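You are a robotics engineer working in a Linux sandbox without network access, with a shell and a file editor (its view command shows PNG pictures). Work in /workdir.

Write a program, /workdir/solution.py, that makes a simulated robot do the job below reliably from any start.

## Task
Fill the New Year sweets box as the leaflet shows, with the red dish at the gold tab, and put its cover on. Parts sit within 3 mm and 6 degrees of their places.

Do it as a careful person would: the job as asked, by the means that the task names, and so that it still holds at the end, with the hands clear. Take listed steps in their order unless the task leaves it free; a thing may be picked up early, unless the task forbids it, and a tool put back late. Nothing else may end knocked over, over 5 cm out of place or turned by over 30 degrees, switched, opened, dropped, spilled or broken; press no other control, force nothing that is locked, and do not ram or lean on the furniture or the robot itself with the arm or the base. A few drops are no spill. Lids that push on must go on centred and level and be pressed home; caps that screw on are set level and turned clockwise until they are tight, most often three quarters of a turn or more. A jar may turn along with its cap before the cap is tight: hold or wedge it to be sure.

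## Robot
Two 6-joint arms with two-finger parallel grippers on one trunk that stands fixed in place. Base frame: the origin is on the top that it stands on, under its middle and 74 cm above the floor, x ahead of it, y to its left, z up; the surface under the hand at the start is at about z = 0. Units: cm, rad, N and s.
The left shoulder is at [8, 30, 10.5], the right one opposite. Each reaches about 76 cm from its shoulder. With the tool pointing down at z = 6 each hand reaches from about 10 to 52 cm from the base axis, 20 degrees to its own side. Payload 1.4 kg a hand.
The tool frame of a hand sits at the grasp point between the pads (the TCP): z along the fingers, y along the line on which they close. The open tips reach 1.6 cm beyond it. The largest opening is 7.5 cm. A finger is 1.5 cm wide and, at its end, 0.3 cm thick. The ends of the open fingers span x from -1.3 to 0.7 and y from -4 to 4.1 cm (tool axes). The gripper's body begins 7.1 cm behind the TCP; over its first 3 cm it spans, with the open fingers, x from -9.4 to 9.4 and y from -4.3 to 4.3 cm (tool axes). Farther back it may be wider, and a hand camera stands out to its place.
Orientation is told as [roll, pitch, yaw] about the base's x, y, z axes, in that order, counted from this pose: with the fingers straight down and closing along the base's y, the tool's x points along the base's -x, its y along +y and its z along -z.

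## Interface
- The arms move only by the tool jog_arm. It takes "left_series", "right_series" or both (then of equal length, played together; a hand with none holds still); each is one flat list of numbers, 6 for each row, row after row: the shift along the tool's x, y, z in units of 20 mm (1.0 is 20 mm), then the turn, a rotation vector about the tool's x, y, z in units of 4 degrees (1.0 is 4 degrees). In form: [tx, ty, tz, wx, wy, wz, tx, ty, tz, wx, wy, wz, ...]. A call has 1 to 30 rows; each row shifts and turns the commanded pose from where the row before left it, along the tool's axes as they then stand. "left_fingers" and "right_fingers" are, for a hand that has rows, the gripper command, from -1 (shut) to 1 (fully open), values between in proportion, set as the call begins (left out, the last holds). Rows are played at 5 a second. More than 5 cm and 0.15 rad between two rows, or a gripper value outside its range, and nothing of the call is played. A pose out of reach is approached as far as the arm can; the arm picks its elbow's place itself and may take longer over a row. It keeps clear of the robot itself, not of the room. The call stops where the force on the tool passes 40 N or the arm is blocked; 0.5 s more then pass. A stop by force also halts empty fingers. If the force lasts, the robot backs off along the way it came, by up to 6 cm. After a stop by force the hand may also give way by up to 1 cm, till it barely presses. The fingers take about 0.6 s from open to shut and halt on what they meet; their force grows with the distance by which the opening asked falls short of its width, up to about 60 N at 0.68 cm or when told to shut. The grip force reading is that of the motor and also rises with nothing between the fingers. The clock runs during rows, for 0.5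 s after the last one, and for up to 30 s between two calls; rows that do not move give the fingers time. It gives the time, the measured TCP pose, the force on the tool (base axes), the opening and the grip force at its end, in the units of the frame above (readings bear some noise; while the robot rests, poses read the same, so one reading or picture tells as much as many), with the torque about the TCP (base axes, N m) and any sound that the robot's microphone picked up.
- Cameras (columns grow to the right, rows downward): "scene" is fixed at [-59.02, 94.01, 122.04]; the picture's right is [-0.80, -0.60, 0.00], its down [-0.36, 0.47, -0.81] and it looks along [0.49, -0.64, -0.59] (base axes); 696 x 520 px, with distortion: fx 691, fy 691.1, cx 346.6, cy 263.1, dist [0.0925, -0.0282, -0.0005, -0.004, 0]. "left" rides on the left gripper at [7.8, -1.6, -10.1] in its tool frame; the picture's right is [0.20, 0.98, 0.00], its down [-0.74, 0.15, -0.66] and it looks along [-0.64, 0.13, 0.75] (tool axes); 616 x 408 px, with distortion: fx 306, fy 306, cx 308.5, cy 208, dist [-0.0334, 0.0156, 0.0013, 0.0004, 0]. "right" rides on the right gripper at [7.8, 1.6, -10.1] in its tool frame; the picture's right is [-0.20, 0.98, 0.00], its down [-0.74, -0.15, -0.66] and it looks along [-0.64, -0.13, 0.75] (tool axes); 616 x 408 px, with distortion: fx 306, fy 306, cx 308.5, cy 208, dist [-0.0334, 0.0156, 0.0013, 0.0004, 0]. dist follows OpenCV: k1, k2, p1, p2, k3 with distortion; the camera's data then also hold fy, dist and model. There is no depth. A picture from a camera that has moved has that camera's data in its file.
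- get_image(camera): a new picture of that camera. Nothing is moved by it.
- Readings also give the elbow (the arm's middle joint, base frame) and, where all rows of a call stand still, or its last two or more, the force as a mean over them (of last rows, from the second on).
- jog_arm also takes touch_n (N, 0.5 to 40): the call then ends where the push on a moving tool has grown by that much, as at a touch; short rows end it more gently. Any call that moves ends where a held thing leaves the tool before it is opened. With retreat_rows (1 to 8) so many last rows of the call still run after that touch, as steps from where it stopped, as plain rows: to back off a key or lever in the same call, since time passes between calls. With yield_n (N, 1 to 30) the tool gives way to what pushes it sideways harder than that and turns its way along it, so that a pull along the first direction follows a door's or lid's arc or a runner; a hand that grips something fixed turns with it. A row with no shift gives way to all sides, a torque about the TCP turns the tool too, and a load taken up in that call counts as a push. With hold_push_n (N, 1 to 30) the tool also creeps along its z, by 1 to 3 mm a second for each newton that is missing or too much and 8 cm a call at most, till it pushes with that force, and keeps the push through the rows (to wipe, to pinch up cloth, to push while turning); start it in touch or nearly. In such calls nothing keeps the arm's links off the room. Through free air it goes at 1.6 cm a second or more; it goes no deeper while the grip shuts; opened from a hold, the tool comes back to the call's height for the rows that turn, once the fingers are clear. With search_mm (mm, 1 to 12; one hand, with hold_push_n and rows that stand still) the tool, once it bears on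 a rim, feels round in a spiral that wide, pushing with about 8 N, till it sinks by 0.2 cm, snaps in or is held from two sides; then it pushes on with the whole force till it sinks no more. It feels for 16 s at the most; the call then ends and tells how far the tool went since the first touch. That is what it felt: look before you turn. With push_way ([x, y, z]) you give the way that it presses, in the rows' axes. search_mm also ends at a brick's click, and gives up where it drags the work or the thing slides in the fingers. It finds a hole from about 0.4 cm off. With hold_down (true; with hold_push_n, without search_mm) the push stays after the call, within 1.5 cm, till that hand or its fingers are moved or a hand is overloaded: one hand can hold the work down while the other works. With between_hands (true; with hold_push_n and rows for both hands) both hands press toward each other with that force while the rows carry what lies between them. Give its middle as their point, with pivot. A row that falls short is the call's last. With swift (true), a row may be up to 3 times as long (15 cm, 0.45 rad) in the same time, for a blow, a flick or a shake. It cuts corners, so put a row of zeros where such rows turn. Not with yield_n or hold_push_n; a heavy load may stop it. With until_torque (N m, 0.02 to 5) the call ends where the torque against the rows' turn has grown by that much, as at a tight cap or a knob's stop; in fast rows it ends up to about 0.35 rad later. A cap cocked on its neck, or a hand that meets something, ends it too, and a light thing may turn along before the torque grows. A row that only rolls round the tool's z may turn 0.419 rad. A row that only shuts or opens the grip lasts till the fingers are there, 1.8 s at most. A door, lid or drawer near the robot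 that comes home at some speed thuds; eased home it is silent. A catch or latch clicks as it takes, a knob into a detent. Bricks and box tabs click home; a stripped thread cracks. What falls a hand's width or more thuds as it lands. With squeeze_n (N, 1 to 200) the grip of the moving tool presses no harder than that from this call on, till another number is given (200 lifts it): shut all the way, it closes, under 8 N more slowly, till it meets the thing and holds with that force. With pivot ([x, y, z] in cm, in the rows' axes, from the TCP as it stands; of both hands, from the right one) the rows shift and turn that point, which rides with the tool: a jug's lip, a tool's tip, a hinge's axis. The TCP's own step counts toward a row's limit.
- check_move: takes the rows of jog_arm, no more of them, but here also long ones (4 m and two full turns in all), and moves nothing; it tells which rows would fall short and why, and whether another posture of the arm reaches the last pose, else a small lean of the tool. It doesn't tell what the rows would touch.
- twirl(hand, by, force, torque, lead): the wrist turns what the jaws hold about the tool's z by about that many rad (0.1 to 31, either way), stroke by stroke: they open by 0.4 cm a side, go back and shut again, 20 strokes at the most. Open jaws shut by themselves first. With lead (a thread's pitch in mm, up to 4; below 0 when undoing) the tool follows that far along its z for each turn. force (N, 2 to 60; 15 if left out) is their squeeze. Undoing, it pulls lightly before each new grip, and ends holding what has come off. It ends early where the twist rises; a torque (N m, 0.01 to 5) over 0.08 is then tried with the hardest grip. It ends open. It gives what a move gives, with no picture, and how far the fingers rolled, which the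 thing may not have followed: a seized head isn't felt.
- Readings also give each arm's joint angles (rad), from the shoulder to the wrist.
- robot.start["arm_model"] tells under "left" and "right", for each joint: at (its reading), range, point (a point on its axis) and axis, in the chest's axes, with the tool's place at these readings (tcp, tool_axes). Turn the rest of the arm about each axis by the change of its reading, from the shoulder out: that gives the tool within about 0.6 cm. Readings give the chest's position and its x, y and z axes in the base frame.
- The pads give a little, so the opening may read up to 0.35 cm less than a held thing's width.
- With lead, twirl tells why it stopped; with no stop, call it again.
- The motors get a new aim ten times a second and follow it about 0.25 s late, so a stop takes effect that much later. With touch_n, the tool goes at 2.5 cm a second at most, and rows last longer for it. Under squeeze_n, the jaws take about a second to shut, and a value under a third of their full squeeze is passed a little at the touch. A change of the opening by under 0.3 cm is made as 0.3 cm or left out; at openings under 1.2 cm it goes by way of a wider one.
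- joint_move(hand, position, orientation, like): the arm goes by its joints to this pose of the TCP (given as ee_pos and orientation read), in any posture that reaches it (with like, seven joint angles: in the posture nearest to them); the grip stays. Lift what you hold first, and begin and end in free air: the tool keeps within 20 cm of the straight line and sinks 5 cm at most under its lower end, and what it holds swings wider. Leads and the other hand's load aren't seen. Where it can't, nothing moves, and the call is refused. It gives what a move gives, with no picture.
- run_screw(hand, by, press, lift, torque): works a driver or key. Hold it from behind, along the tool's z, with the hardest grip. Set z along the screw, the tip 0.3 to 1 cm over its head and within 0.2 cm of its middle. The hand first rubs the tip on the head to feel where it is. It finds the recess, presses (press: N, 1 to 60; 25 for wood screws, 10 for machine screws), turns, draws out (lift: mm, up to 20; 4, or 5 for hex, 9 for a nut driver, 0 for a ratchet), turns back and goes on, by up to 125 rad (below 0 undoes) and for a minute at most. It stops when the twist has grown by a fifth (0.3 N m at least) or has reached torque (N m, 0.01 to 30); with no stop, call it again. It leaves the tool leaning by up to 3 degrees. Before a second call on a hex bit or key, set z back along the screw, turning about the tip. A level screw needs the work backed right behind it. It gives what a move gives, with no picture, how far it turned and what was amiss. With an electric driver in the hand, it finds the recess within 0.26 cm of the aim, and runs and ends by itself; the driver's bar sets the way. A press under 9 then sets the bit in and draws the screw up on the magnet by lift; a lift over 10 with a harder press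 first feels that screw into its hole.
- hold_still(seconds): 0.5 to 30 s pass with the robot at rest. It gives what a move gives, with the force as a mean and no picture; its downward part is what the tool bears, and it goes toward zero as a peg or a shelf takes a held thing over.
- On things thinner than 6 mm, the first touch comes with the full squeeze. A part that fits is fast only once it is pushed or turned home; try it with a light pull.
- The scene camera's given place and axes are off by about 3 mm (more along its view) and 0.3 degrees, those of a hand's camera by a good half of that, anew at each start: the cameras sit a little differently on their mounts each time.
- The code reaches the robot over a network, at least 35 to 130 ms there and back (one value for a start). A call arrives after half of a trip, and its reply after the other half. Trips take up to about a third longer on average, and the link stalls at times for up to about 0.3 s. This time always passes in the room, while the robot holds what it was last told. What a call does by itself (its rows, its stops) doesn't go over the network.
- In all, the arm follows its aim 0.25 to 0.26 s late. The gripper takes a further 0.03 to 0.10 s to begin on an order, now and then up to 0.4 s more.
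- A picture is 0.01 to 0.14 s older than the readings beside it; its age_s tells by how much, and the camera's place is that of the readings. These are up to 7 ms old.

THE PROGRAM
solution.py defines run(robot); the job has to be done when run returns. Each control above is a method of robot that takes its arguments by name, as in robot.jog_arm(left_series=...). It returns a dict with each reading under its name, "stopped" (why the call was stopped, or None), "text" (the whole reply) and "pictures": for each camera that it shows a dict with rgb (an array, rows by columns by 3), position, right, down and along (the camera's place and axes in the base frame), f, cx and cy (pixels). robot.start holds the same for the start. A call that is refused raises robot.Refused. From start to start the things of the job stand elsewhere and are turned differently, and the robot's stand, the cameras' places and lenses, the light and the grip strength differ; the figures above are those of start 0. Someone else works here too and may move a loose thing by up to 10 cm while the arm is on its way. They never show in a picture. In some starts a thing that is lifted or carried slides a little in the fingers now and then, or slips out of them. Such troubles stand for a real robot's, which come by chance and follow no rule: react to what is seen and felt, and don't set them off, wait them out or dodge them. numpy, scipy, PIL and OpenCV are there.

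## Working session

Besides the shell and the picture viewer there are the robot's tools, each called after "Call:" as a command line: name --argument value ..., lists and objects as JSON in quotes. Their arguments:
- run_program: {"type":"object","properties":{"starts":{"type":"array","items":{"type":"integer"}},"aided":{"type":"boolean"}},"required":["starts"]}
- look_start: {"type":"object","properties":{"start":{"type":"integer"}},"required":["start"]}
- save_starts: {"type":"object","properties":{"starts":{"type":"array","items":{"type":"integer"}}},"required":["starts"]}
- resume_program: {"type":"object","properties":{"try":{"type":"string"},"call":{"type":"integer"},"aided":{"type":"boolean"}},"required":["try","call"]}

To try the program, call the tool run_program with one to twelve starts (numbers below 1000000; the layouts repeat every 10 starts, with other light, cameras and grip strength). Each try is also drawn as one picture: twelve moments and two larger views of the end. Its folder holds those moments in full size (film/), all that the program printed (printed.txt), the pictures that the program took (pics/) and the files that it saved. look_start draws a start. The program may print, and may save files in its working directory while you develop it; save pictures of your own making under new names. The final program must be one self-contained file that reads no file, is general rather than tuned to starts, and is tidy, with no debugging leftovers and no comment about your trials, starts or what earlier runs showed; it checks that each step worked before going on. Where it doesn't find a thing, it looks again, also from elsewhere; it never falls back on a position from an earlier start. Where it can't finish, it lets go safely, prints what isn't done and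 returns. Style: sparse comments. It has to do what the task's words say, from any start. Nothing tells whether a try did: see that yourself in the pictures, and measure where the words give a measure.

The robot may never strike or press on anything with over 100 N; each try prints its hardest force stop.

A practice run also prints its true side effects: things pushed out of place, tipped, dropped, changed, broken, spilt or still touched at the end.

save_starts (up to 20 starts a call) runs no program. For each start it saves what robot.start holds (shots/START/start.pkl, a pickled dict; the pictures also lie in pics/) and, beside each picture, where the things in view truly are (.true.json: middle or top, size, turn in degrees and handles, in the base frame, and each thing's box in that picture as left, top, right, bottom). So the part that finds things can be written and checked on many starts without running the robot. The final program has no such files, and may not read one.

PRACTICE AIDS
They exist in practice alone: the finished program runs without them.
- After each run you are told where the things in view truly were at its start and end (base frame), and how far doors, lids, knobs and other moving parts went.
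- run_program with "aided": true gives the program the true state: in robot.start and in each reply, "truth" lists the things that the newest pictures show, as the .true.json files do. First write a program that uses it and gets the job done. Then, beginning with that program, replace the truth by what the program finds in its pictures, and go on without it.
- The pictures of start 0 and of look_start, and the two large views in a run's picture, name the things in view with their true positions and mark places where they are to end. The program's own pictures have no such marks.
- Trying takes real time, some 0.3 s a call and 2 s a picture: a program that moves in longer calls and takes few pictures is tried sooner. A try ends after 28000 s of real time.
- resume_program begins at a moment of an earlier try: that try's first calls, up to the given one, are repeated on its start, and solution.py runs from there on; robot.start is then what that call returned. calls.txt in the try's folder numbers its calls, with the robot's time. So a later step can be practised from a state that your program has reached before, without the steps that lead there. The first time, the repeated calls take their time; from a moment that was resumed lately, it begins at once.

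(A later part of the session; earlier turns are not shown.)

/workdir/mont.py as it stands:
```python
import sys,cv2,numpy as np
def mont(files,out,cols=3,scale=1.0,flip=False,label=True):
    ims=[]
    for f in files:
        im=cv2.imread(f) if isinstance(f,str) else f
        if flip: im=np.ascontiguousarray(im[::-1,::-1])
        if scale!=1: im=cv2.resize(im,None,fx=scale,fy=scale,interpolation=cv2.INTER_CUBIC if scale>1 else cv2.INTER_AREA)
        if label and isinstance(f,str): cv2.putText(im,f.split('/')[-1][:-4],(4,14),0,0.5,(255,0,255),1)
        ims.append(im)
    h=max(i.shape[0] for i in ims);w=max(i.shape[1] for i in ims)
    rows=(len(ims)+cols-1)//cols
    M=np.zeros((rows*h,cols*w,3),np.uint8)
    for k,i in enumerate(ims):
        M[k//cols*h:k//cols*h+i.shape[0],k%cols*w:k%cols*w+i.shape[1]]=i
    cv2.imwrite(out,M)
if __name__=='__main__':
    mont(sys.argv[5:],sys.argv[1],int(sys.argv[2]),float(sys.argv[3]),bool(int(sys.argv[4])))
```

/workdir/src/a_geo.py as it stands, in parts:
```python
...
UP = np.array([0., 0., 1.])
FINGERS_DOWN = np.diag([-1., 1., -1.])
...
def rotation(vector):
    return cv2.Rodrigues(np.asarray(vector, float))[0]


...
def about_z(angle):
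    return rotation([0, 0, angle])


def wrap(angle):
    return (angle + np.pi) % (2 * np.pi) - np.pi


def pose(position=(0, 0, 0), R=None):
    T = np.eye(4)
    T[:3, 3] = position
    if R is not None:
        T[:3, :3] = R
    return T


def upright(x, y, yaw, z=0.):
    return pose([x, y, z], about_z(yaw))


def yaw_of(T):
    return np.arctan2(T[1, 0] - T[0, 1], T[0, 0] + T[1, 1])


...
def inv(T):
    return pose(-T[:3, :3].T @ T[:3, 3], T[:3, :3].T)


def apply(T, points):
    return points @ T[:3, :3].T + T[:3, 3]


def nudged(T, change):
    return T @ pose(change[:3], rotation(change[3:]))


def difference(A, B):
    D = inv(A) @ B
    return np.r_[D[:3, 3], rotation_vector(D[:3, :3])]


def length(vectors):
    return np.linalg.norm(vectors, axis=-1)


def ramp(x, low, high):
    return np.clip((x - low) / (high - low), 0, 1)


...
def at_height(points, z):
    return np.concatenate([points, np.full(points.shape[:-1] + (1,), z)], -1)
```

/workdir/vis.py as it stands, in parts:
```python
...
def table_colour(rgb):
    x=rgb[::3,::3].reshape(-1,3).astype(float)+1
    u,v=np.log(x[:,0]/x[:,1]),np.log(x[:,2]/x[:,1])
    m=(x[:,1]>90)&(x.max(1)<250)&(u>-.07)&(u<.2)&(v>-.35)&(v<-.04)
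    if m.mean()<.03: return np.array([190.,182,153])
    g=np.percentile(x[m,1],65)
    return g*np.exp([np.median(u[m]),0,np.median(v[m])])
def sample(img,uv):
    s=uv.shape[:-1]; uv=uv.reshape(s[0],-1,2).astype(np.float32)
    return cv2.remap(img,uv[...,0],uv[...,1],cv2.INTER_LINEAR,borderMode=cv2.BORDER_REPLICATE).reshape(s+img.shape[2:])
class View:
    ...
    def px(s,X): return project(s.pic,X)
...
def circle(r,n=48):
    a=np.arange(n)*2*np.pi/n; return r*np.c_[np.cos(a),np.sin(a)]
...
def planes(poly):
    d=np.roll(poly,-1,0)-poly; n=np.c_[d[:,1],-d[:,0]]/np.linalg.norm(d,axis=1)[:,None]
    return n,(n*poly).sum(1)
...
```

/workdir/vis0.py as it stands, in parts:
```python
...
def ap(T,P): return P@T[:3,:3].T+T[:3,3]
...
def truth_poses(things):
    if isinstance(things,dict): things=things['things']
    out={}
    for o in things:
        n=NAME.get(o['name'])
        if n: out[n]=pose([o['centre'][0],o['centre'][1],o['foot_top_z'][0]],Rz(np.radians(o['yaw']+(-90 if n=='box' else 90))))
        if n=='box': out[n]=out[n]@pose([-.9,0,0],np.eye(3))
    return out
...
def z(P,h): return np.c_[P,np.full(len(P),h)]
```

View /tmp/a.png

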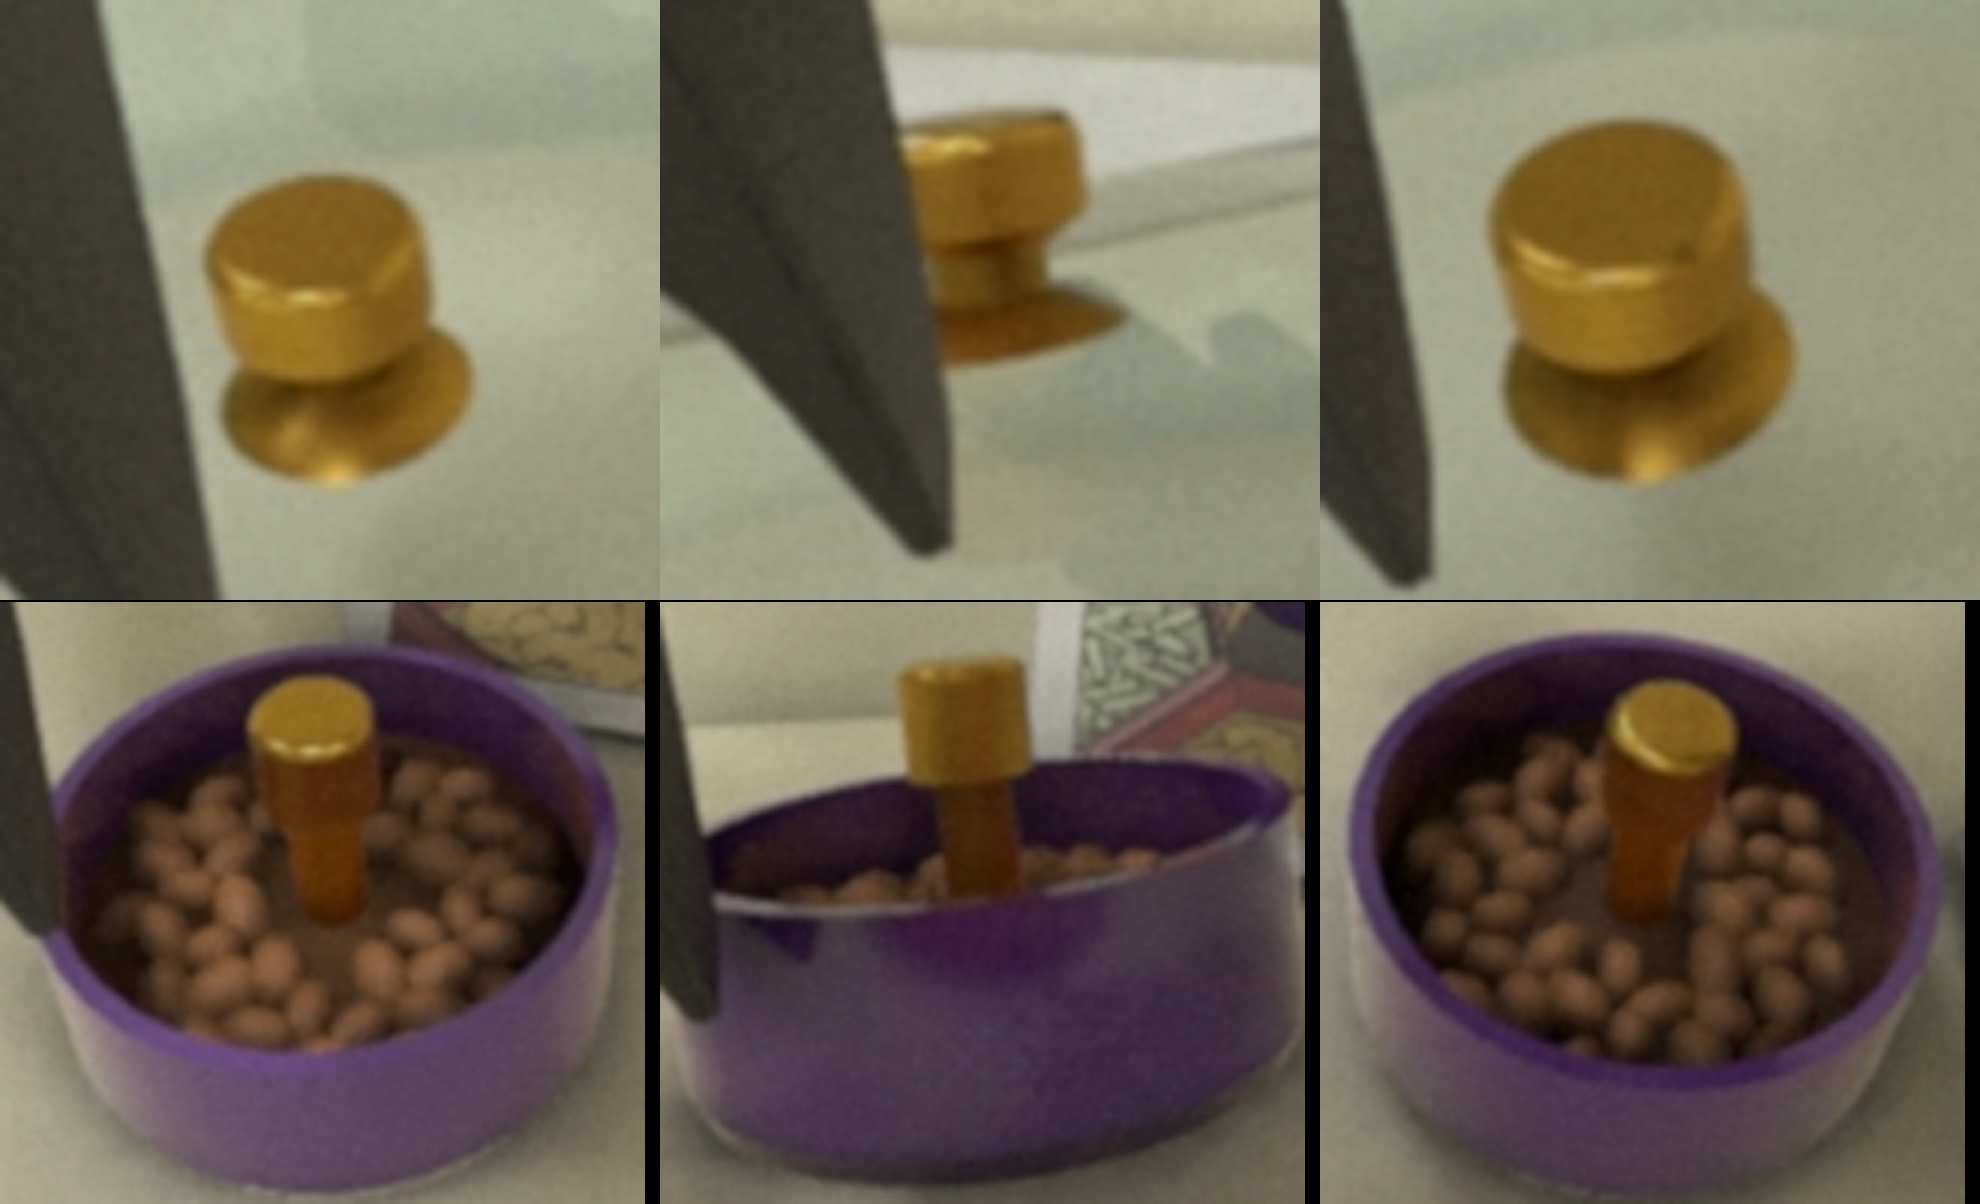

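View /tmp/b.png

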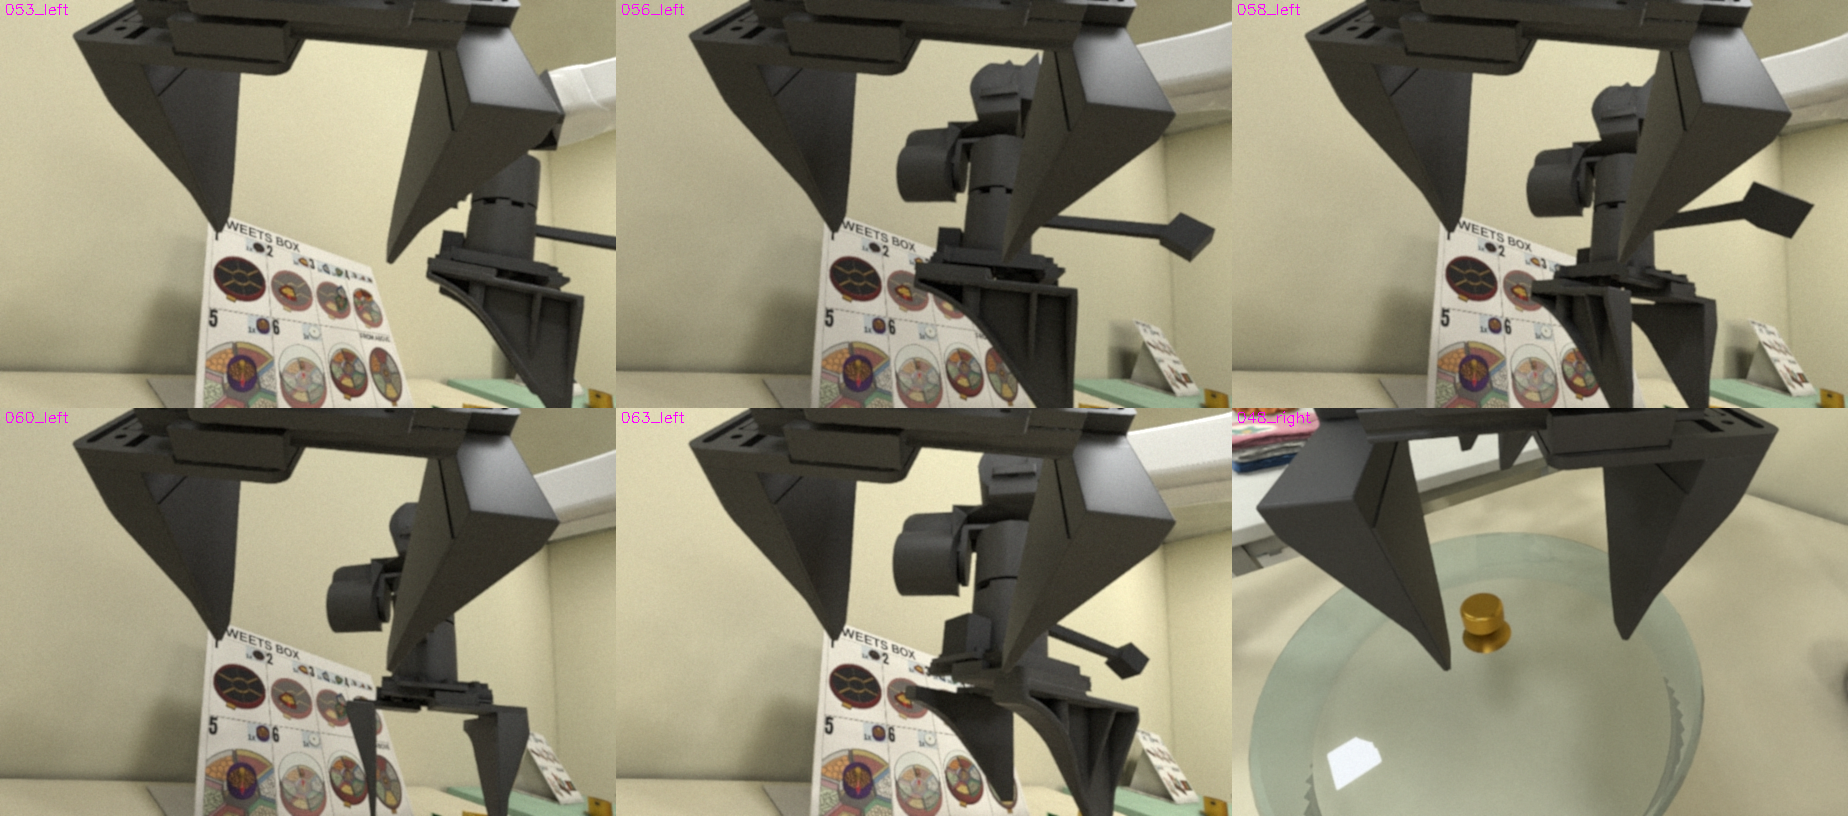

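```bash
cd /workdir && python3 - <<'E'
from vis import *
from mont import mont
np.set_printoptions(precision=2,suppress=True,linewidth=200)
ims=[]
for s in range(0,20):
    st=pickle.load(open(f'shots/{s}/start.pkl','rb'));TP=truth_poses(json.load(open(f'shots/{s}/pics/000_scene.true.json')))
    v=View(st['pictures']['scene']);P=ap(inv(v.C)@TP['cover'],z(circle(7,12),5.5))
    c=sample(v.img,v.px(P));c=np.median(c,0)
    print(s,c,cv2.cvtColor(c[None,None].astype(np.float32),cv2.COLOR_RGB2HSV)[0,0],table_colour(v.pic['rgb']))
    if s in(0,2,4,8,10,13):
        g=np.log(v.img[...,1]+.02)-np.log(v.img[...,0]+.02);ims.append(cv2.cvtColor(np.clip(g*1000+80,0,255).astype(np.uint8),8))
L=[e for e in pickle.load(open('runs/005_start0/log.pkl','rb')) if e['kind']=='pic']+[e for e in pickle.load(open('runs/004_start0/log.pkl','rb')) if e['kind']=='pic'][-4:]
print(len(L))
for i in(14,15,17,-4,-3,-2):
    v=View(L[i]['pic']);print(table_colour(v.pic['rgb']))
    g=np.log(v.img[...,1]+.02)-np.log(v.img[...,0]+.02);ims.append(cv2.cvtColor(np.clip(g*1000+80,0,255).astype(np.uint8)[::-1,::-1].copy(),8))
mont(ims,'/tmp/a.png',4,.7)
E
```

```text
0 [0.84 0.86 0.87] [193.61   0.04   0.87] [201.68 196.   163.66]
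1 [1.   1.03 1.14] [228.32   0.13   1.14] [180.01 178.   156.81]
2 [0.93 0.96 0.97] [186.88   0.03   0.97] [220.39 204.   164.61]
3 [0.78 0.82 0.83] [191.79   0.05   0.83] [208.78 192.   162.24]
4 [0.85 0.87 0.87] [159.02   0.03   0.87] [205.96 198.   166.79]
5 [0.87 0.9  0.9 ] [181.8    0.04   0.9 ] [201.26 198.   170.66]
6 [0.92 0.95 0.95] [184.54   0.03   0.95] [224.07 218.   184.09]
7 [0.85 0.88 0.88] [178.73   0.03   0.88] [206.49 198.   165.  ]
8 [0.86 0.89 0.88] [156.69   0.03   0.89] [211.87 205.   170.66]
9 [0.65 0.67 0.71] [214.98   0.09   0.71] [180.05 170.   139.8 ]
10 [1.03 1.06 1.05] [155.07   0.03   1.06] [231.66 217.   182.35]
11 [0.44 0.45 0.52] [231.34   0.15   0.52] [187.87 182.   152.37]
12 [0.85 0.87 0.87] [178.81   0.03   0.87] [212.1  202.   170.85]
13 [0.86 0.88 0.88] [172.01   0.02   0.88] [210.48 195.   163.58]
14 [0.87 0.9  0.89] [171.34   0.03   0.9 ] [199.26 193.   159.63]
15 [0.84 0.87 0.87] [185.58   0.03   0.87] [229.9  220.   189.24]
16 [0.73 0.79 0.79] [183.77   0.07   0.79] [201.68 190.   162.45]
17 [0.82 0.84 0.86] [203.43   0.05   0.86] [213.01 203.   170.9 ]
18 [0.8  0.82 0.81] [148.69   0.03   0.82] [176.23 170.   137.27]
19 [0.87 0.9  0.9 ] [176.61   0.03   0.9 ] [217.71 215.   193.5 ]
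34
[184.31 181.   151.77]
[175.22 172.   143.49]
[172.  172.  143.8]
[195.26 193.   161.42]
[201.26 199.   168.3 ]
[181.05 179.   150.09]
```

View /tmp/a.png

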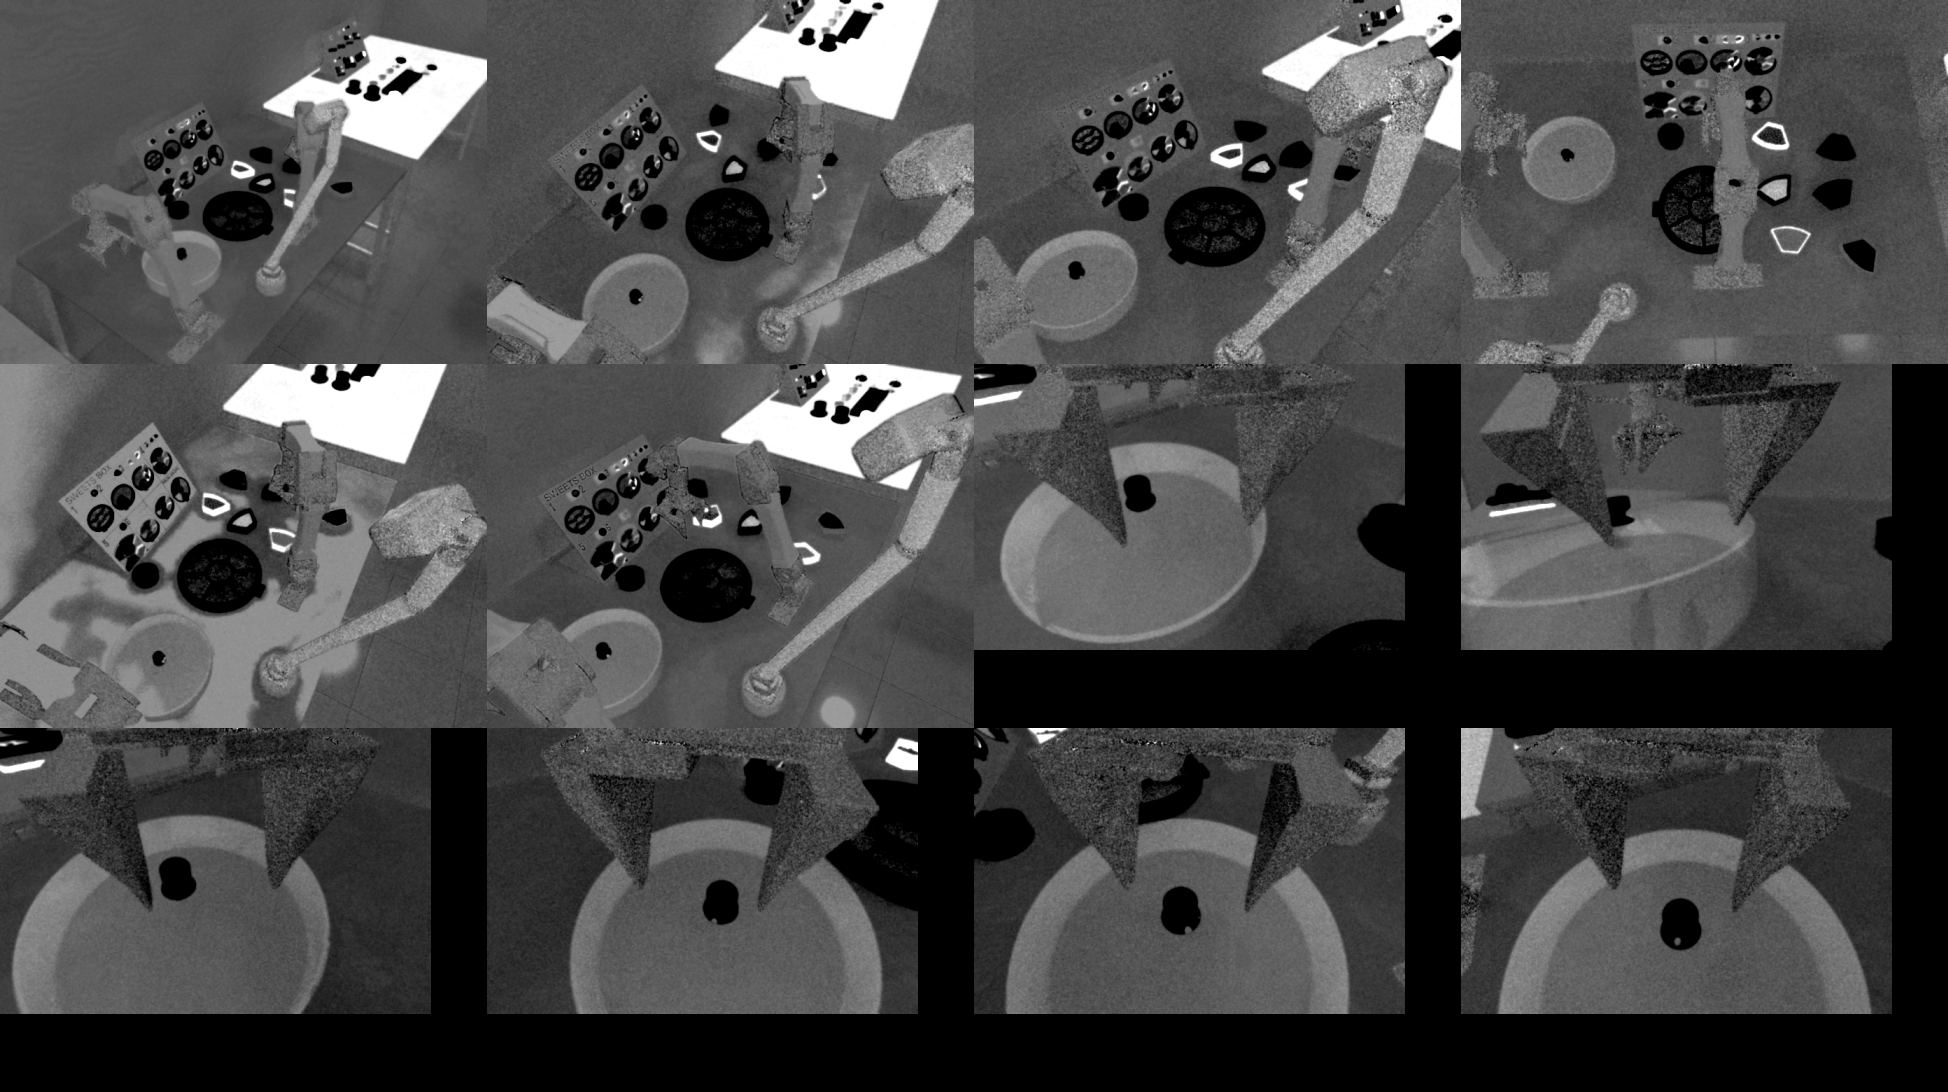

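```bash
cd /workdir && python3 -c "
import json
for s in (3,8):
  d=json.load(open(f'shots/{s}/pics/000_scene.true.json'));d=d['things'] if isinstance(d,dict) else d
  print(d[-1])"
cat > src/c_shapes.py <<'E'
# ---------------------------------------------------------------- the things of the job

SECTORS = ('red', 'green', 'blue', 'yellow', 'white', 'pink')  # anticlockwise from the tab, as on the leaflet
STEPS = ('red', 'blue', 'green', 'pink', 'white', 'yellow', 'purple', 'cover')
FLOOR, FLANGE, DIVIDER, BOX_WALL = .97, 1.17, 2.16, 3.
DISH_HEIGHT, DISH_FILL, DISH_WALL, DISH_CENTRE = 3.2, 1.5, .3, 8.25

AWAY, FACING = -1, 1
EDGE = np.dtype([('point', float, 3), ('along', float, 3), ('face', float, 3), ('into', float, 3),
                 ('when', int), ('weight', float), ('colour', 'U8')])


def edge(corners, z, side, when, colour, weight=1., step=.35, top=True, closed=True):
    """Samples of a level edge, seen when its side face (outer: 1, inner: -1) is AWAY from or FACING the eye."""
    samples = []
    for a, b in zip(corners, np.roll(corners, -1, 0) if closed else corners[1:]):
        along = np.r_[(b - a) / length(b - a), 0]
        face = side * np.cross(along, UP)
        count = max(1, round(length(b - a) / step))
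        samples += [(np.r_[a + (b - a) * (i + .5) / count, z], along, face, -face if top else UP, when, weight, colour)
                    for i in range(count)]
    return np.array(samples, EDGE)


def side_planes(corners):
    sides = np.roll(corners, -1, 0) - corners
    normals = np.c_[sides[:, 1], -sides[:, 0]] / length(sides)[:, None]
    return normals, (normals * corners).sum(1)


def outside(planes, points):
    return (points[:, :2] @ planes[0].T - planes[1]).max(1)


class Shape:
    """A convex tray, perhaps with a knob (radius, top), and the edges by which it is recognised."""

    def __init__(self, outline, hollow, height, fill, edges, knob=None, opaque=True):
        self.outline, self.height, self.fill, self.knob, self.opaque = outline, height, fill, knob, opaque
        self.outer, self.inner = side_planes(outline), side_planes(hollow)
        self.edges = np.concatenate(edges)
        around = edge(outline, 0, 1, AWAY, '', step=1.2)['point'][:, :2]
        around = np.vstack([around, outline])
        self.hull = np.vstack([at_height(around, 0), at_height(around, height), at_height(around / 2, 0)])

    def clearance(self, points, with_knob=True):
        body = np.maximum(outside(self.outer, points), points[:, 2] - self.height)
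        gaps = np.maximum(body, np.minimum(-outside(self.inner, points), points[:, 2] - self.fill))
        if self.knob and with_knob:
            gaps = np.minimum(gaps, np.maximum(length(points[:, :2]) - self.knob[0], points[:, 2] - self.knob[1]))
        return gaps.min()

    def hides(self, points, eye, margin):
        if not self.opaque:
            return np.zeros(len(points), bool)
        rays, z = eye - points, points[:, 2]
        within = (outside(self.outer, points) < -.1) & (z < self.height - .05) & (z > -.05)
        at_rim = points + rays * ((self.height - z) / np.maximum(rays[:, 2], 1e-6))[:, None]
        normals, offsets = self.outer
        gap = np.c_[points[:, :2] @ normals.T - offsets, z - self.height, -z] - margin
        rate = np.c_[rays[:, :2] @ normals.T, rays[:, 2], -rays[:, 2]]
        crossing = -gap / np.where(np.abs(rate) < 1e-9, 1e-9, rate)
        enters = np.where(rate < 0, crossing, 0).max(1).clip(0)
        leaves = np.where(rate >= 0, crossing, 1).min(1)
        return np.where(within, outside(self.inner, at_rim) > -.12, leaves > enters + .01)


def sector_outline(inset=0.):
    """Corners of a sector dish about its middle; x points away from the box's axis."""
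    outer, inner, gap = 12. - inset, 4.5 + inset, .27 + inset
    half_angle = np.pi / 6 - np.arcsin(gap / outer)
    angles = np.linspace(-half_angle, half_angle, 7)
    half_width = inner * np.tan(np.pi / 6) - gap / np.cos(np.pi / 6)
    arc = outer * np.c_[np.cos(angles), np.sin(angles)]
    return np.vstack([[inner, -half_width], arc, [inner, half_width]]) - [DISH_CENTRE, 0]


def dish_edges(outer, inner, colour):
    return [edge(outer, DISH_HEIGHT, 1, AWAY, colour), edge(outer, DISH_HEIGHT, 1, FACING, colour, .4),
            edge(inner, DISH_HEIGHT, -1, AWAY, colour), edge(inner, DISH_HEIGHT, -1, FACING, colour, .6),
            edge(outer, .43, 1, FACING, colour, .7, top=False), edge(inner, DISH_FILL, -1, FACING, colour, .3, top=False)]


def sector_shape(colour):
    outer, inner = sector_outline(), sector_outline(DISH_WALL)
    return Shape(outer, inner, DISH_HEIGHT, DISH_FILL, dish_edges(outer, inner, colour))


def round_shape(R=4., wall=.3, rk=.7, hk=5.):
    edges = dish_edges(circle(R, 72), circle(R - wall, 72), 'purple') + [edge(circle(rk, 20), hk, 1, AWAY, 'gold')]
    return Shape(circle(4., 24), circle(3.7, 24), DISH_HEIGHT, 2.2, edges, knob=(.7, 5.))


def box_shape():
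    flange, outer, inner = circle(13.4, 120), circle(12.6, 120), circle(12.205, 120)
    edges = [edge(outer, BOX_WALL, 1, AWAY, 'box', step=.7), edge(inner, BOX_WALL, -1, AWAY, 'box', step=.7),
             edge(inner, FLOOR, -1, FACING, 'box', step=.7, top=False),
             edge(flange, 1.06, 1, FACING, 'box', .15, step=.7, top=False), edge(flange, FLANGE, 1, AWAY, 'box', .5, step=.7),
             edge(circle(4.338, 64), DIVIDER, 1, AWAY, 'gold'), edge(circle(4.157, 64), DIVIDER, -1, AWAY, 'gold')]
    for k, side in itertools.product(range(6), (1, -1)):
        divider = np.array([[4.9, side * .092], [11.9, side * .092]]) @ about_z(np.pi / 6 + k * np.pi / 3)[:2, :2].T
        edges.append(edge(divider, DIVIDER, -side, AWAY, 'gold', step=.5, closed=False))
    return Shape(circle(12.6), circle(12.2), BOX_WALL, DIVIDER, edges)


def cover_shape(R=13.35, H=5.6, Rb=13.1, rk=1.25, hk=8.25, rb=1.55, hb=5.7):
    edges = [edge(circle(R, 120), H, 1, AWAY, 'glass', step=.7), edge(circle(Rb, 120), 0, -1, FACING, 'glass', .6, step=.7, top=False),
             edge(circle(rk, 36), hk, 1, AWAY, 'gold'), edge(circle(rb, 36), hb, 1, FACING, 'gold')]
    return Shape(circle(13.35), circle(1., 4), 5.6, 5.6, edges, knob=(1.3, 8.3), opaque=False)


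SHAPES = {**{name: sector_shape(name) for name in SECTORS},
          'purple': round_shape(), 'box': box_shape(), 'cover': cover_shape()}


E
cat > src/d_vision.py <<'E'
# ---------------------------------------------------------------- pictures

# Hue, half width and least saturation, in a picture balanced so that the table is grey.
HUES = {'red': (4, 15, .3), 'green': (135, 32, .16), 'blue': (222, 20, .24), 'yellow': (43, 10, .45),
        'pink': (-22, 20, .14), 'purple': (272, 24, .2), 'box': (0, 16, .35), 'gold': (40, 13, .38),
        'orange': (23, 9, .5), 'mint': (105, 35, .06), 'nut': (22, 12, .3), 'cream': (42, 18, .08)}
CONTENTS = {'red': 'yellow', 'green': 'cream', 'blue': 'white', 'yellow': 'red', 'white': 'orange',
            'pink': 'mint', 'purple': 'nut', 'box': 'dark'}


def table_colour(rgb):
    values = rgb[::3, ::3].reshape(-1, 3) + 1.
    warm, cool = np.log(values[:, 0] / values[:, 1]), np.log(values[:, 2] / values[:, 1])
    table = (values[:, 1] > 90) & (values.max(1) < 250) & (warm > -.07) & (warm < .2) & (cool > -.35) & (cool < -.04)
    if table.mean() < .03:
        return np.array([190., 182, 153])
    return np.percentile(values[table, 1], 65) * np.exp([np.median(warm[table]), 0, np.median(cool[table])])


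def sample(image, pixels):
    flat = pixels.reshape(len(pixels), -1, 2).astype(np.float32)
    values = cv2.remap(image, flat[..., 0], flat[..., 1], cv2.INTER_LINEAR, borderMode=cv2.BORDER_REPLICATE)
    return values.reshape(pixels.shape[:-1] + image.shape[2:])


def camera_pose(picture):
    u, _, vt = np.linalg.svd(np.array([picture['right'], picture['down'], picture['along']]).T)
    return pose(picture['position'], u @ vt)


class View:
    def __init__(self, picture, camera):
        self.picture, self.camera, self.maps = picture, camera, {}
        balanced = picture['rgb'] / table_colour(picture['rgb'])
        self.image = cv2.GaussianBlur(balanced.astype(np.float32), (0, 0), .6)
        self.hsv = cv2.cvtColor(self.image, cv2.COLOR_RGB2HSV)
        self.free = np.zeros(self.image.shape[:2], np.float32)
        self.free[3:-3, 3:-3] = 1

    def pixels(self, points):
        """Projects points given in the camera's frame."""
        p = self.picture
        k1, k2, p1, p2, k3 = p['dist']
        a, b = np.moveaxis(points[..., :2] / np.maximum(points[..., 2:], 1e-3), -1, 0)
        r2 = np.minimum(a * a + b * b, 3.)
        radial = 1 + r2 * (k1 + r2 * (k2 + r2 * k3))
        return np.stack([p['f'] * (a * radial + 2 * p1 * a * b + p2 * (r2 + 2 * a * a)) + p['cx'],
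                         p['fy'] * (b * radial + p1 * (r2 + 2 * b * b) + 2 * p2 * a * b) + p['cy']], -1)

    def blank(self, points, margin=0):
        """Takes the outline of a convex body, given in the camera's frame, out of the picture."""
        hull = cv2.convexHull(np.round(self.pixels(points).clip(-5000, 5000)).astype(np.int32))
        cv2.fillConvexPoly(self.free, hull, 0)
        if margin:
            cv2.polylines(self.free, [hull], True, 0, 2 * margin)

    def read(self, image, points):
        """Values at points of the base frame; zero where they are not in sight."""
        local = apply(inv(self.camera), points)
        ahead = (local[..., 2] > 2) & (np.abs(local[..., :2]).max(-1) < 1.2 * local[..., 2])
        return sample(image * self.free, self.pixels(local)) * ahead

    def map(self, colour):
        if colour not in self.maps:
            hue, saturation, value = np.moveaxis(self.hsv, 2, 0)
            red, green, blue = np.moveaxis(self.image, 2, 0)
            if colour == 'white':
                share = ramp(saturation, .3, .18) * ramp(value, .45, .7) * (.35 + .65 * ramp(blue - red, -.02, .04))
            elif colour == 'dark':
                share = ramp(value, .6, .4) * ramp(saturation, .45, .3)
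            elif colour == 'glass':
                share = cv2.GaussianBlur(np.log((green + .02) / (red + .02)), (0, 0), .8).clip(-.25, .25)
            else:
                middle, width, least = HUES[colour]
                share = ramp(np.abs((hue - middle + 180) % 360 - 180), 1.25 * width, .75 * width)
                share = share * ramp(saturation, .7 * least, 1.3 * least) * ramp(value, .08, .18)
            self.maps[colour] = share.astype(np.float32)
        return self.maps[colour]

    def profile(self, colour, pixels):
        """Colours, and their likeness to the given one, averaged over the last axis of pixels."""
        likeness = sample(self.map(colour), pixels).mean(2)
        if colour == 'glass':
            return 3 * likeness[..., None] * np.ones(3), np.ones_like(likeness)
        return sample(self.image, pixels).mean(2), likeness


def visible_edges(view, shape, T, others):
    edges, eye = shape.edges, inv(T)[:3, 3]
    rays = eye - edges['point']
    facing = (edges['face'] * rays).sum(1) / length(rays)
    points = apply(T, edges['point'])
    shown = np.where(edges['when'] == AWAY, facing < .03, facing > .18) & ~shape.hides(edges['point'], eye, -.03)
    shown &= (points[:, 2] > 2) & (np.abs(points[:, :2]).max(1) < 1.2 * points[:, 2])
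    shown &= sample(view.free, view.pixels(points)) > .99
    edges, points = edges[shown], points[shown]
    for other, place in others:
        local = inv(place)
        shown = ~other.hides(apply(local, points), local[:3, 3], .15)
        edges, points = edges[shown], points[shown]
    return edges


def match_edges(view, edges, T, reach):
    """Seeks each edge along its normal in the picture. Returns pixels, normals and strengths."""
    points = apply(T, edges['point'])
    pixels = view.pixels(points)
    along = view.pixels(points + .02 * edges['along'] @ T[:3, :3].T) - pixels
    along /= length(along)[:, None] + 1e-9
    normal = np.c_[along[:, 1], -along[:, 0]]
    into = view.pixels(points + .02 * edges['into'] @ T[:3, :3].T) - pixels
    normal *= np.where((into * normal).sum(1) < 0, -1, 1)[:, None]
    steps = np.arange(-reach - 1.5, reach + 1.6, .5)
    grid = (pixels[:, None, None] + steps[:, None, None] * normal[:, None, None]
            + np.array([-1.2, 0, 1.2])[:, None] * along[:, None, None])
    colours, likeness = np.zeros(grid.shape[:2] + (3,)), np.zeros(grid.shape[:2])
    for colour in set(edges['colour']):
        chosen = edges['colour'] == colour
        colours[chosen], likeness[chosen] = view.profile(colour, grid[chosen])
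    lit = likeness * colours.max(2)
    slope = length(colours[:, 2:] - colours[:, :-2])
    before, peak, after = slope[:, 1:-3], slope[:, 2:-2], slope[:, 3:-1]
    free = sample(view.free, grid[:, :, 1]) > .99
    strength = ramp(lit[:, 6:] - lit[:, :-6], 0, .1) * likeness[:, 6:] * ramp(peak, .015, .08)
    strength *= (peak >= before) & (peak > after) & free[:, 6:] & free[:, :-6]
    offset = steps[3:-3] + .25 * np.clip((before - after) / np.minimum(before - 2 * peak + after, -1e-9), -1, 1)
    best = np.arange(len(edges)), (strength * np.exp(-.5 * (offset / (.6 * reach)) ** 2)).argmax(1)
    return pixels + offset[best][:, None] * normal, normal, strength[best]


class Fit:
    """A pose in the camera's frame, refined on the picture's edges from a guess with the given spread."""

    def __init__(self, view, shape, guess, others=(), spread=(3, 3, 3, .1, .1, .3), reach=1.):
        self.pose, self.quality, self.count, self.expected = guess, 0., 0., 0.
        prior = np.diag(1 / np.square(spread))
        T, pixels_per_cm = guess, view.picture['f'] / length(guess[:3, 3])
        first = max(min(reach * pixels_per_cm, 24), 3)
        for span in [*np.geomspace(first, 2, round(2.6 * np.log(first / 2)) + 1), 2]:
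            edges = visible_edges(view, shape, T, others)
            if len(edges) < 12:
                return
            self.expected = self.expected or edges['weight'].sum()
            found, normal, strength = match_edges(view, edges, T, span)

            def misses(place):
                return ((view.pixels(apply(place, edges['point'])) - found) * normal).sum(1)

            for _ in range(3):
                miss = misses(T)
                slopes = np.stack([misses(nudged(T, change)) - miss for change in 1e-4 * np.eye(6)], 1) / 1e-4
                weight = strength * edges['weight'] / (1 + (miss / (.25 * span)) ** 2) ** 1.5 / (.35 * span) ** 2
                evidence = slopes.T @ (slopes * weight[:, None])
                T = nudged(T, -np.linalg.solve(evidence + prior, slopes.T @ (weight * miss) + prior @ difference(guess, T)))
        agreeing = (np.abs(misses(T)) < 1) & (strength > .2)
        self.edges, self.agreeing = edges, agreeing  #dbg
        self.pose, self.count = T, edges['weight'] @ agreeing
        self.quality = self.count / edges['weight'].sum()
        self.covariance = 4 * np.linalg.inv(evidence + 1e-3 * np.eye(6))


def stencil(corners, angle, cell, half, filled):
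    image = np.zeros((2 * half + 1,) * 2, np.uint8)
    points = np.round((corners @ about_z(angle)[:2, :2].T / cell + half) * 16).astype(np.int32)
    if filled:
        cv2.fillPoly(image, [points], 255, cv2.LINE_AA, 4)
    else:
        cv2.polylines(image, [points], True, 255, 1, cv2.LINE_AA, 4)
    return (image / image.sum()).astype(np.float32)


def search(view, name, centre, span, z=0., count=4):
    """Template search in a view from above. Returns (score, pose in the base frame), best first."""
    cell, angles, height = .35, [0.], SHAPES[name].height
    if name == 'box':
        rim, core, halo, cell = circle(12.5), circle(8.5), circle(14.8), .7
    elif name == 'cover':
        rim, core, halo = circle(9.), circle(1.), circle(4.)
    elif name == 'purple':
        rim, core, halo = circle(3.85), circle(2.2), circle(4.8)
    else:
        rim, core, halo = sector_outline(.25), sector_outline(1.9), sector_outline(-.8)
        angles = np.radians(np.arange(0, 360, 8))
    half = int(max(length(rim).max(), length(halo).max()) / cell) + 2
    xs, ys = [middle + cell * np.arange(-int(reach / cell) - half, int(reach / cell) + half + 1)
              for middle, reach in zip(centre, np.broadcast_to(span, 2))]
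    grid = np.stack(np.meshgrid(xs, ys), -1)

    def layer(image, level):
        return view.read(image, at_height(grid, z + level))

    if name == 'cover':
        glass = ramp(view.map('glass'), -.02, .025) * ramp(view.hsv[..., 1], .2, .12)
        on_rim, in_core = .4 * layer(glass, height), 1.6 * layer(view.map('gold'), 7.6)
        on_halo = ramp(layer(view.hsv[..., 1], 7.), .15, .3)
    else:
        own, contents = view.map(name), view.map(CONTENTS[name])
        on_rim, in_core = cv2.GaussianBlur(layer(own, height), (0, 0), .7), layer(contents - own, height - .5)
        on_halo = np.minimum(layer(own, height), layer(own, 0))
        if name == 'white':
            on_rim, in_core = .4 * on_rim, 2 * in_core
            on_halo = .4 * on_halo + 1.5 * np.minimum(layer(contents, height), layer(contents, 0))
        on_rim = on_rim + .25 * (1 - layer(view.free, height))
    peaks = []
    for angle in angles:
        score = sum(cv2.matchTemplate(image.astype(np.float32), stencil(corners, angle, cell, half, filled), cv2.TM_CCORR)
                    for image, corners, filled in ((on_rim, rim, False), (in_core / 2, core, True), (-on_halo, halo, False)))
        row, column = np.unravel_index(score.argmax(), score.shape)
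        peaks.append((float(score[row, column]), xs[column + half], ys[row + half], angle))
    kept = []
    for score, x, y, angle in sorted(peaks, reverse=True):
        if all(abs(wrap(angle - a)) > .5 or np.hypot(x - u, y - v) > 3 for _, u, v, a in kept):
            kept.append((score, x, y, angle))
    return [(score, upright(x, y, angle, z)) for score, x, y, angle in kept[:count] if score > .35]


E
cat > dev.py <<'E'
import pickle,json,glob,time,sys
from mont import mont
for f in sorted(glob.glob('/workdir/src/[a-y]_*.py')): exec(compile(open(f).read(),f,'exec'))
np.set_printoptions(precision=2,suppress=True,linewidth=220)
NAME={'ginger dish':'red','lotus seed dish':'green','coconut dish':'blue','melon seed dish':'yellow','kumquat dish':'white','winter melon dish':'pink','peanut dish':'purple','lacquer sweets box':'box','sweets box cover':'cover'}
def truth_poses(things):
    if isinstance(things,dict): things=things['things']
    out={}
    for o in things:
        n=NAME.get(o['name'])
        if n: out[n]=upright(o['centre'][0],o['centre'][1],np.radians(o['yaw']+(-90 if n=='box' else 90)),o['foot_top_z'][0])
        if n=='box': out[n]=out[n]@pose([-.9,0,0])
    return out
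def shot(s): return pickle.load(open(f'/workdir/shots/{s}/start.pkl','rb')),truth_poses(json.load(open(f'/workdir/shots/{s}/pics/000_scene.true.json')))
def draw(view,fits,s=2,flip=True,shade=True):
    rgb=view.picture['rgb']
    if shade: rgb=(rgb*(.6+.4*view.free[...,None])+(1-view.free[...,None])*[0,0,50]).clip(0,255).astype(np.uint8)
    im=cv2.resize(np.ascontiguousarray(rgb[...,::-1]),None,fx=s,fy=s,interpolation=cv2.INTER_CUBIC)
    for f in fits:
        if not hasattr(f,'edges'): continue
        uv=(view.pixels(apply(f.pose,f.edges['point']))+.5)*s-.5
        for p,g in zip(uv,f.agreeing): cv2.circle(im,tuple(int(x) for x in np.round(p*8)),8,(0,255,0) if g else (255,0,255),-1,cv2.LINE_AA,3)
    return np.ascontiguousarray(im[::-1,::-1]) if flip else im
def reading_pose(r,side):
    o=r[side+'_orientation'];return pose(r[side+'_ee_pos'],about_z(o[2])@rotation([0,o[1],0])@rotation([o[0],0,0])@FINGERS_DOWN)
E
cat > /tmp/t1.py <<'E'
from dev import *
bad=0
for s in range(20):
    st,TP=shot(s);p=st['pictures']['scene'];v=View(p,camera_pose(p));out=[];t=time.time()
    for n in SHAPES:
        c=search(v,n,(30,-28),(34,58))
        if not c: out.append(f'{n} -');continue
        sc,T=c[0];e=length(T[:2,3]-TP[n][:2,3]);out.append(f'{n} {sc:.2f}/{e:.1f}'+(f'/{np.degrees(wrap(yaw_of(T)-yaw_of(TP[n]))):.0f}' if n in SECTORS else ''))
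    print(s,'  '.join(out),round(time.time()-t,1))
E
PYTHONPATH=. python3 /tmp/t1.py
```

```text
{'name': 'leaflet', 'centre': [65.7, -26.6, 13.3], 'size': [42.0, 19.3, 26.5], 'yaw': -90.0, 'tilt': 0, 'foot_top_z': [0.0, 26.5], 'box': [322, 33, 497, 228]}
{'name': 'leaflet', 'centre': [65.7, -26.3, 13.3], 'size': [42.0, 19.3, 26.5], 'yaw': -90.0, 'tilt': 0, 'foot_top_z': [0.0, 26.5], 'box': [243, 30, 464, 171]}Traceback (most recent call last):
  File "/tmp/t1.py", line 1, in <module>
    from dev import *
  File "/workdir/dev.py", line 2, in <module>
    from mont import mont
  File "/workdir/mont.py", line 1, in <module>
    import sys,cv2,numpy as np
ModuleNotFoundError: No module named 'cv2'
```

```bash
cd /workdir && echo $PYTHONPATH; mkdir -p tmp; cp /tmp/t1.py t1.py; python3 t1.py
```

```text
0 red 0.70/15.5/-92  green 1.08/2.0/4  blue 0.76/1.5/-91  yellow 1.11/2.0/-6  white 0.99/1.4/3  pink 1.22/1.8/0  purple 1.12/1.4  box 1.27/2.1  cover 1.04/1.5 0.7
1 red 0.98/1.2/4  green 1.24/1.4/3  blue 1.21/1.2/-3  yellow 1.14/1.9/12  white 0.95/0.8/-7  pink 1.22/1.1/-7  purple 1.20/1.1  box 1.27/1.9  cover 0.58/74.0 0.7
2 red 0.87/1.9/2  green 1.13/1.4/-2  blue 0.89/1.4/1  yellow 1.03/1.6/-4  white 0.68/1.1/16  pink 1.22/0.9/-2  purple 1.16/0.9  box 1.24/1.9  cover 1.14/0.5 0.7
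3 red 1.07/0.5/2  green 1.24/0.8/-2  blue 1.26/0.8/4  yellow 1.09/0.9/3  white 1.00/0.4/-2  pink 1.34/0.7/1  purple 0.69/0.7  box 0.90/1.8  cover 1.13/1.9 0.7
4 red 1.15/1.0/-1  green 1.24/0.7/-5  blue 0.86/0.6/-133  yellow 1.22/0.8/2  white 0.89/1.6/-146  pink 1.33/0.8/-2  purple 1.26/0.8  box 1.27/1.2  cover 1.18/1.4 0.7
5 red 0.67/16.5/114  green 1.15/0.3/4  blue 1.27/0.5/5  yellow 1.26/0.2/-1  white 0.47/56.2/145  pink 1.30/0.2/2  purple 1.19/0.4  box 1.27/0.8  cover 1.16/0.4 0.7
6 red 0.46/41.4/80  green 1.23/1.7/0  blue 0.80/3.5/-112  yellow 1.14/2.3/-9  white 0.40/65.9/-169  pink 1.21/1.6/-1  purple 1.12/1.2  box 1.23/1.8  cover 1.07/0.7 0.7
7 red 0.68/22.9/28  green 1.26/0.9/1  blue 1.14/1.0/1  yellow 1.23/1.1/6  white 1.04/0.2/-15  pink 1.32/0.8/1  purple 1.22/0.7  box 1.29/1.2  cover 1.10/0.8 0.7
8 red 0.99/1.2/1  green 1.21/1.1/-2  blue 1.24/1.1/-0  yellow 1.10/1.2/1  white 1.05/1.4/4  pink 1.14/0.8/2  purple 1.03/0.8  box 0.86/0.6  cover 1.17/0.7 0.7
9 red 0.91/0.8/3  green 1.29/1.1/5  blue 1.19/0.9/0  yellow 1.22/1.2/-2  white 0.55/61.5/69  pink 1.34/1.0/-1  purple 1.24/1.3  box 1.27/2.2  cover 0.81/0.4 0.8
10 red 0.66/15.6/-76  green 1.18/0.2/-4  blue 1.17/0.3/-3  yellow 1.21/0.2/2  white 1.09/0.4/3  pink 1.34/0.1/0  purple 1.17/0.1  box 1.26/0.9  cover 1.15/0.1 0.7
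11 red 1.10/2.2/4  green 1.15/2.2/3  blue 1.27/1.9/5  yellow 1.01/3.0/12  white 0.57/16.8/-7  pink 1.30/1.7/1  purple 1.21/1.6  box 1.24/2.8  cover 0.58/70.5 0.8
12 red 0.98/0.2/2  green 1.23/0.4/-2  blue 0.61/7.6/-7  yellow 1.06/0.5/4  white 0.62/23.6/136  pink 1.29/0.5/-2  purple 1.16/0.4  box 1.27/0.7  cover 1.13/0.5 0.8
13 red 0.62/29.9/98  green 0.72/1.9/6  blue 0.99/1.7/4  yellow 0.90/1.8/-5  white 1.07/1.4/-2  pink 1.07/1.4/1  purple 1.18/1.0  box 1.26/2.0  cover 1.13/1.0 0.8
14 red 1.02/0.7/-1  green 1.23/0.6/3  blue 1.35/1.0/3  yellow 1.22/1.0/2  white 0.92/1.2/-2  pink 1.26/0.7/-2  purple 1.19/0.3  box 1.22/1.0  cover 1.12/0.2 0.8
15 red 1.04/0.4/2  green 1.21/0.3/4  blue 1.19/0.5/5  yellow 1.18/0.8/-1  white 0.52/57.9/-87  pink 1.32/0.7/2  purple 1.19/0.6  box 1.28/1.3  cover 1.07/0.6 0.8
16 red 1.22/1.4/0  green 0.89/2.0/0  blue 1.35/1.6/0  yellow 1.30/1.9/-1  white 1.06/1.4/7  pink 0.79/2.2/-1  purple 0.50/67.4  box 0.86/3.0  cover 1.10/2.4 0.8
17 red 0.72/22.3/-68  green 1.09/3.1/1  blue 1.26/2.7/1  yellow 1.09/3.6/6  white 0.81/3.1/121  pink 1.24/2.7/1  purple 0.45/61.6  box 1.24/3.2  cover 0.54/56.7 0.8
18 red 1.10/0.7/1  green 1.21/0.9/-2  blue 1.33/0.7/-0  yellow 1.03/1.0/1  white 1.05/0.9/4  pink 1.35/0.7/2  purple 0.50/66.2  box 0.85/1.0  cover 1.18/1.4 0.8
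19 red 0.77/0.6/3  green 1.27/0.2/5  blue 1.09/0.2/0  yellow 1.21/0.4/-2  white 0.99/0.4/149  pink 1.36/0.5/-1  purple 1.23/0.3  box 1.28/1.2  cover 1.10/0.5 0.7
```

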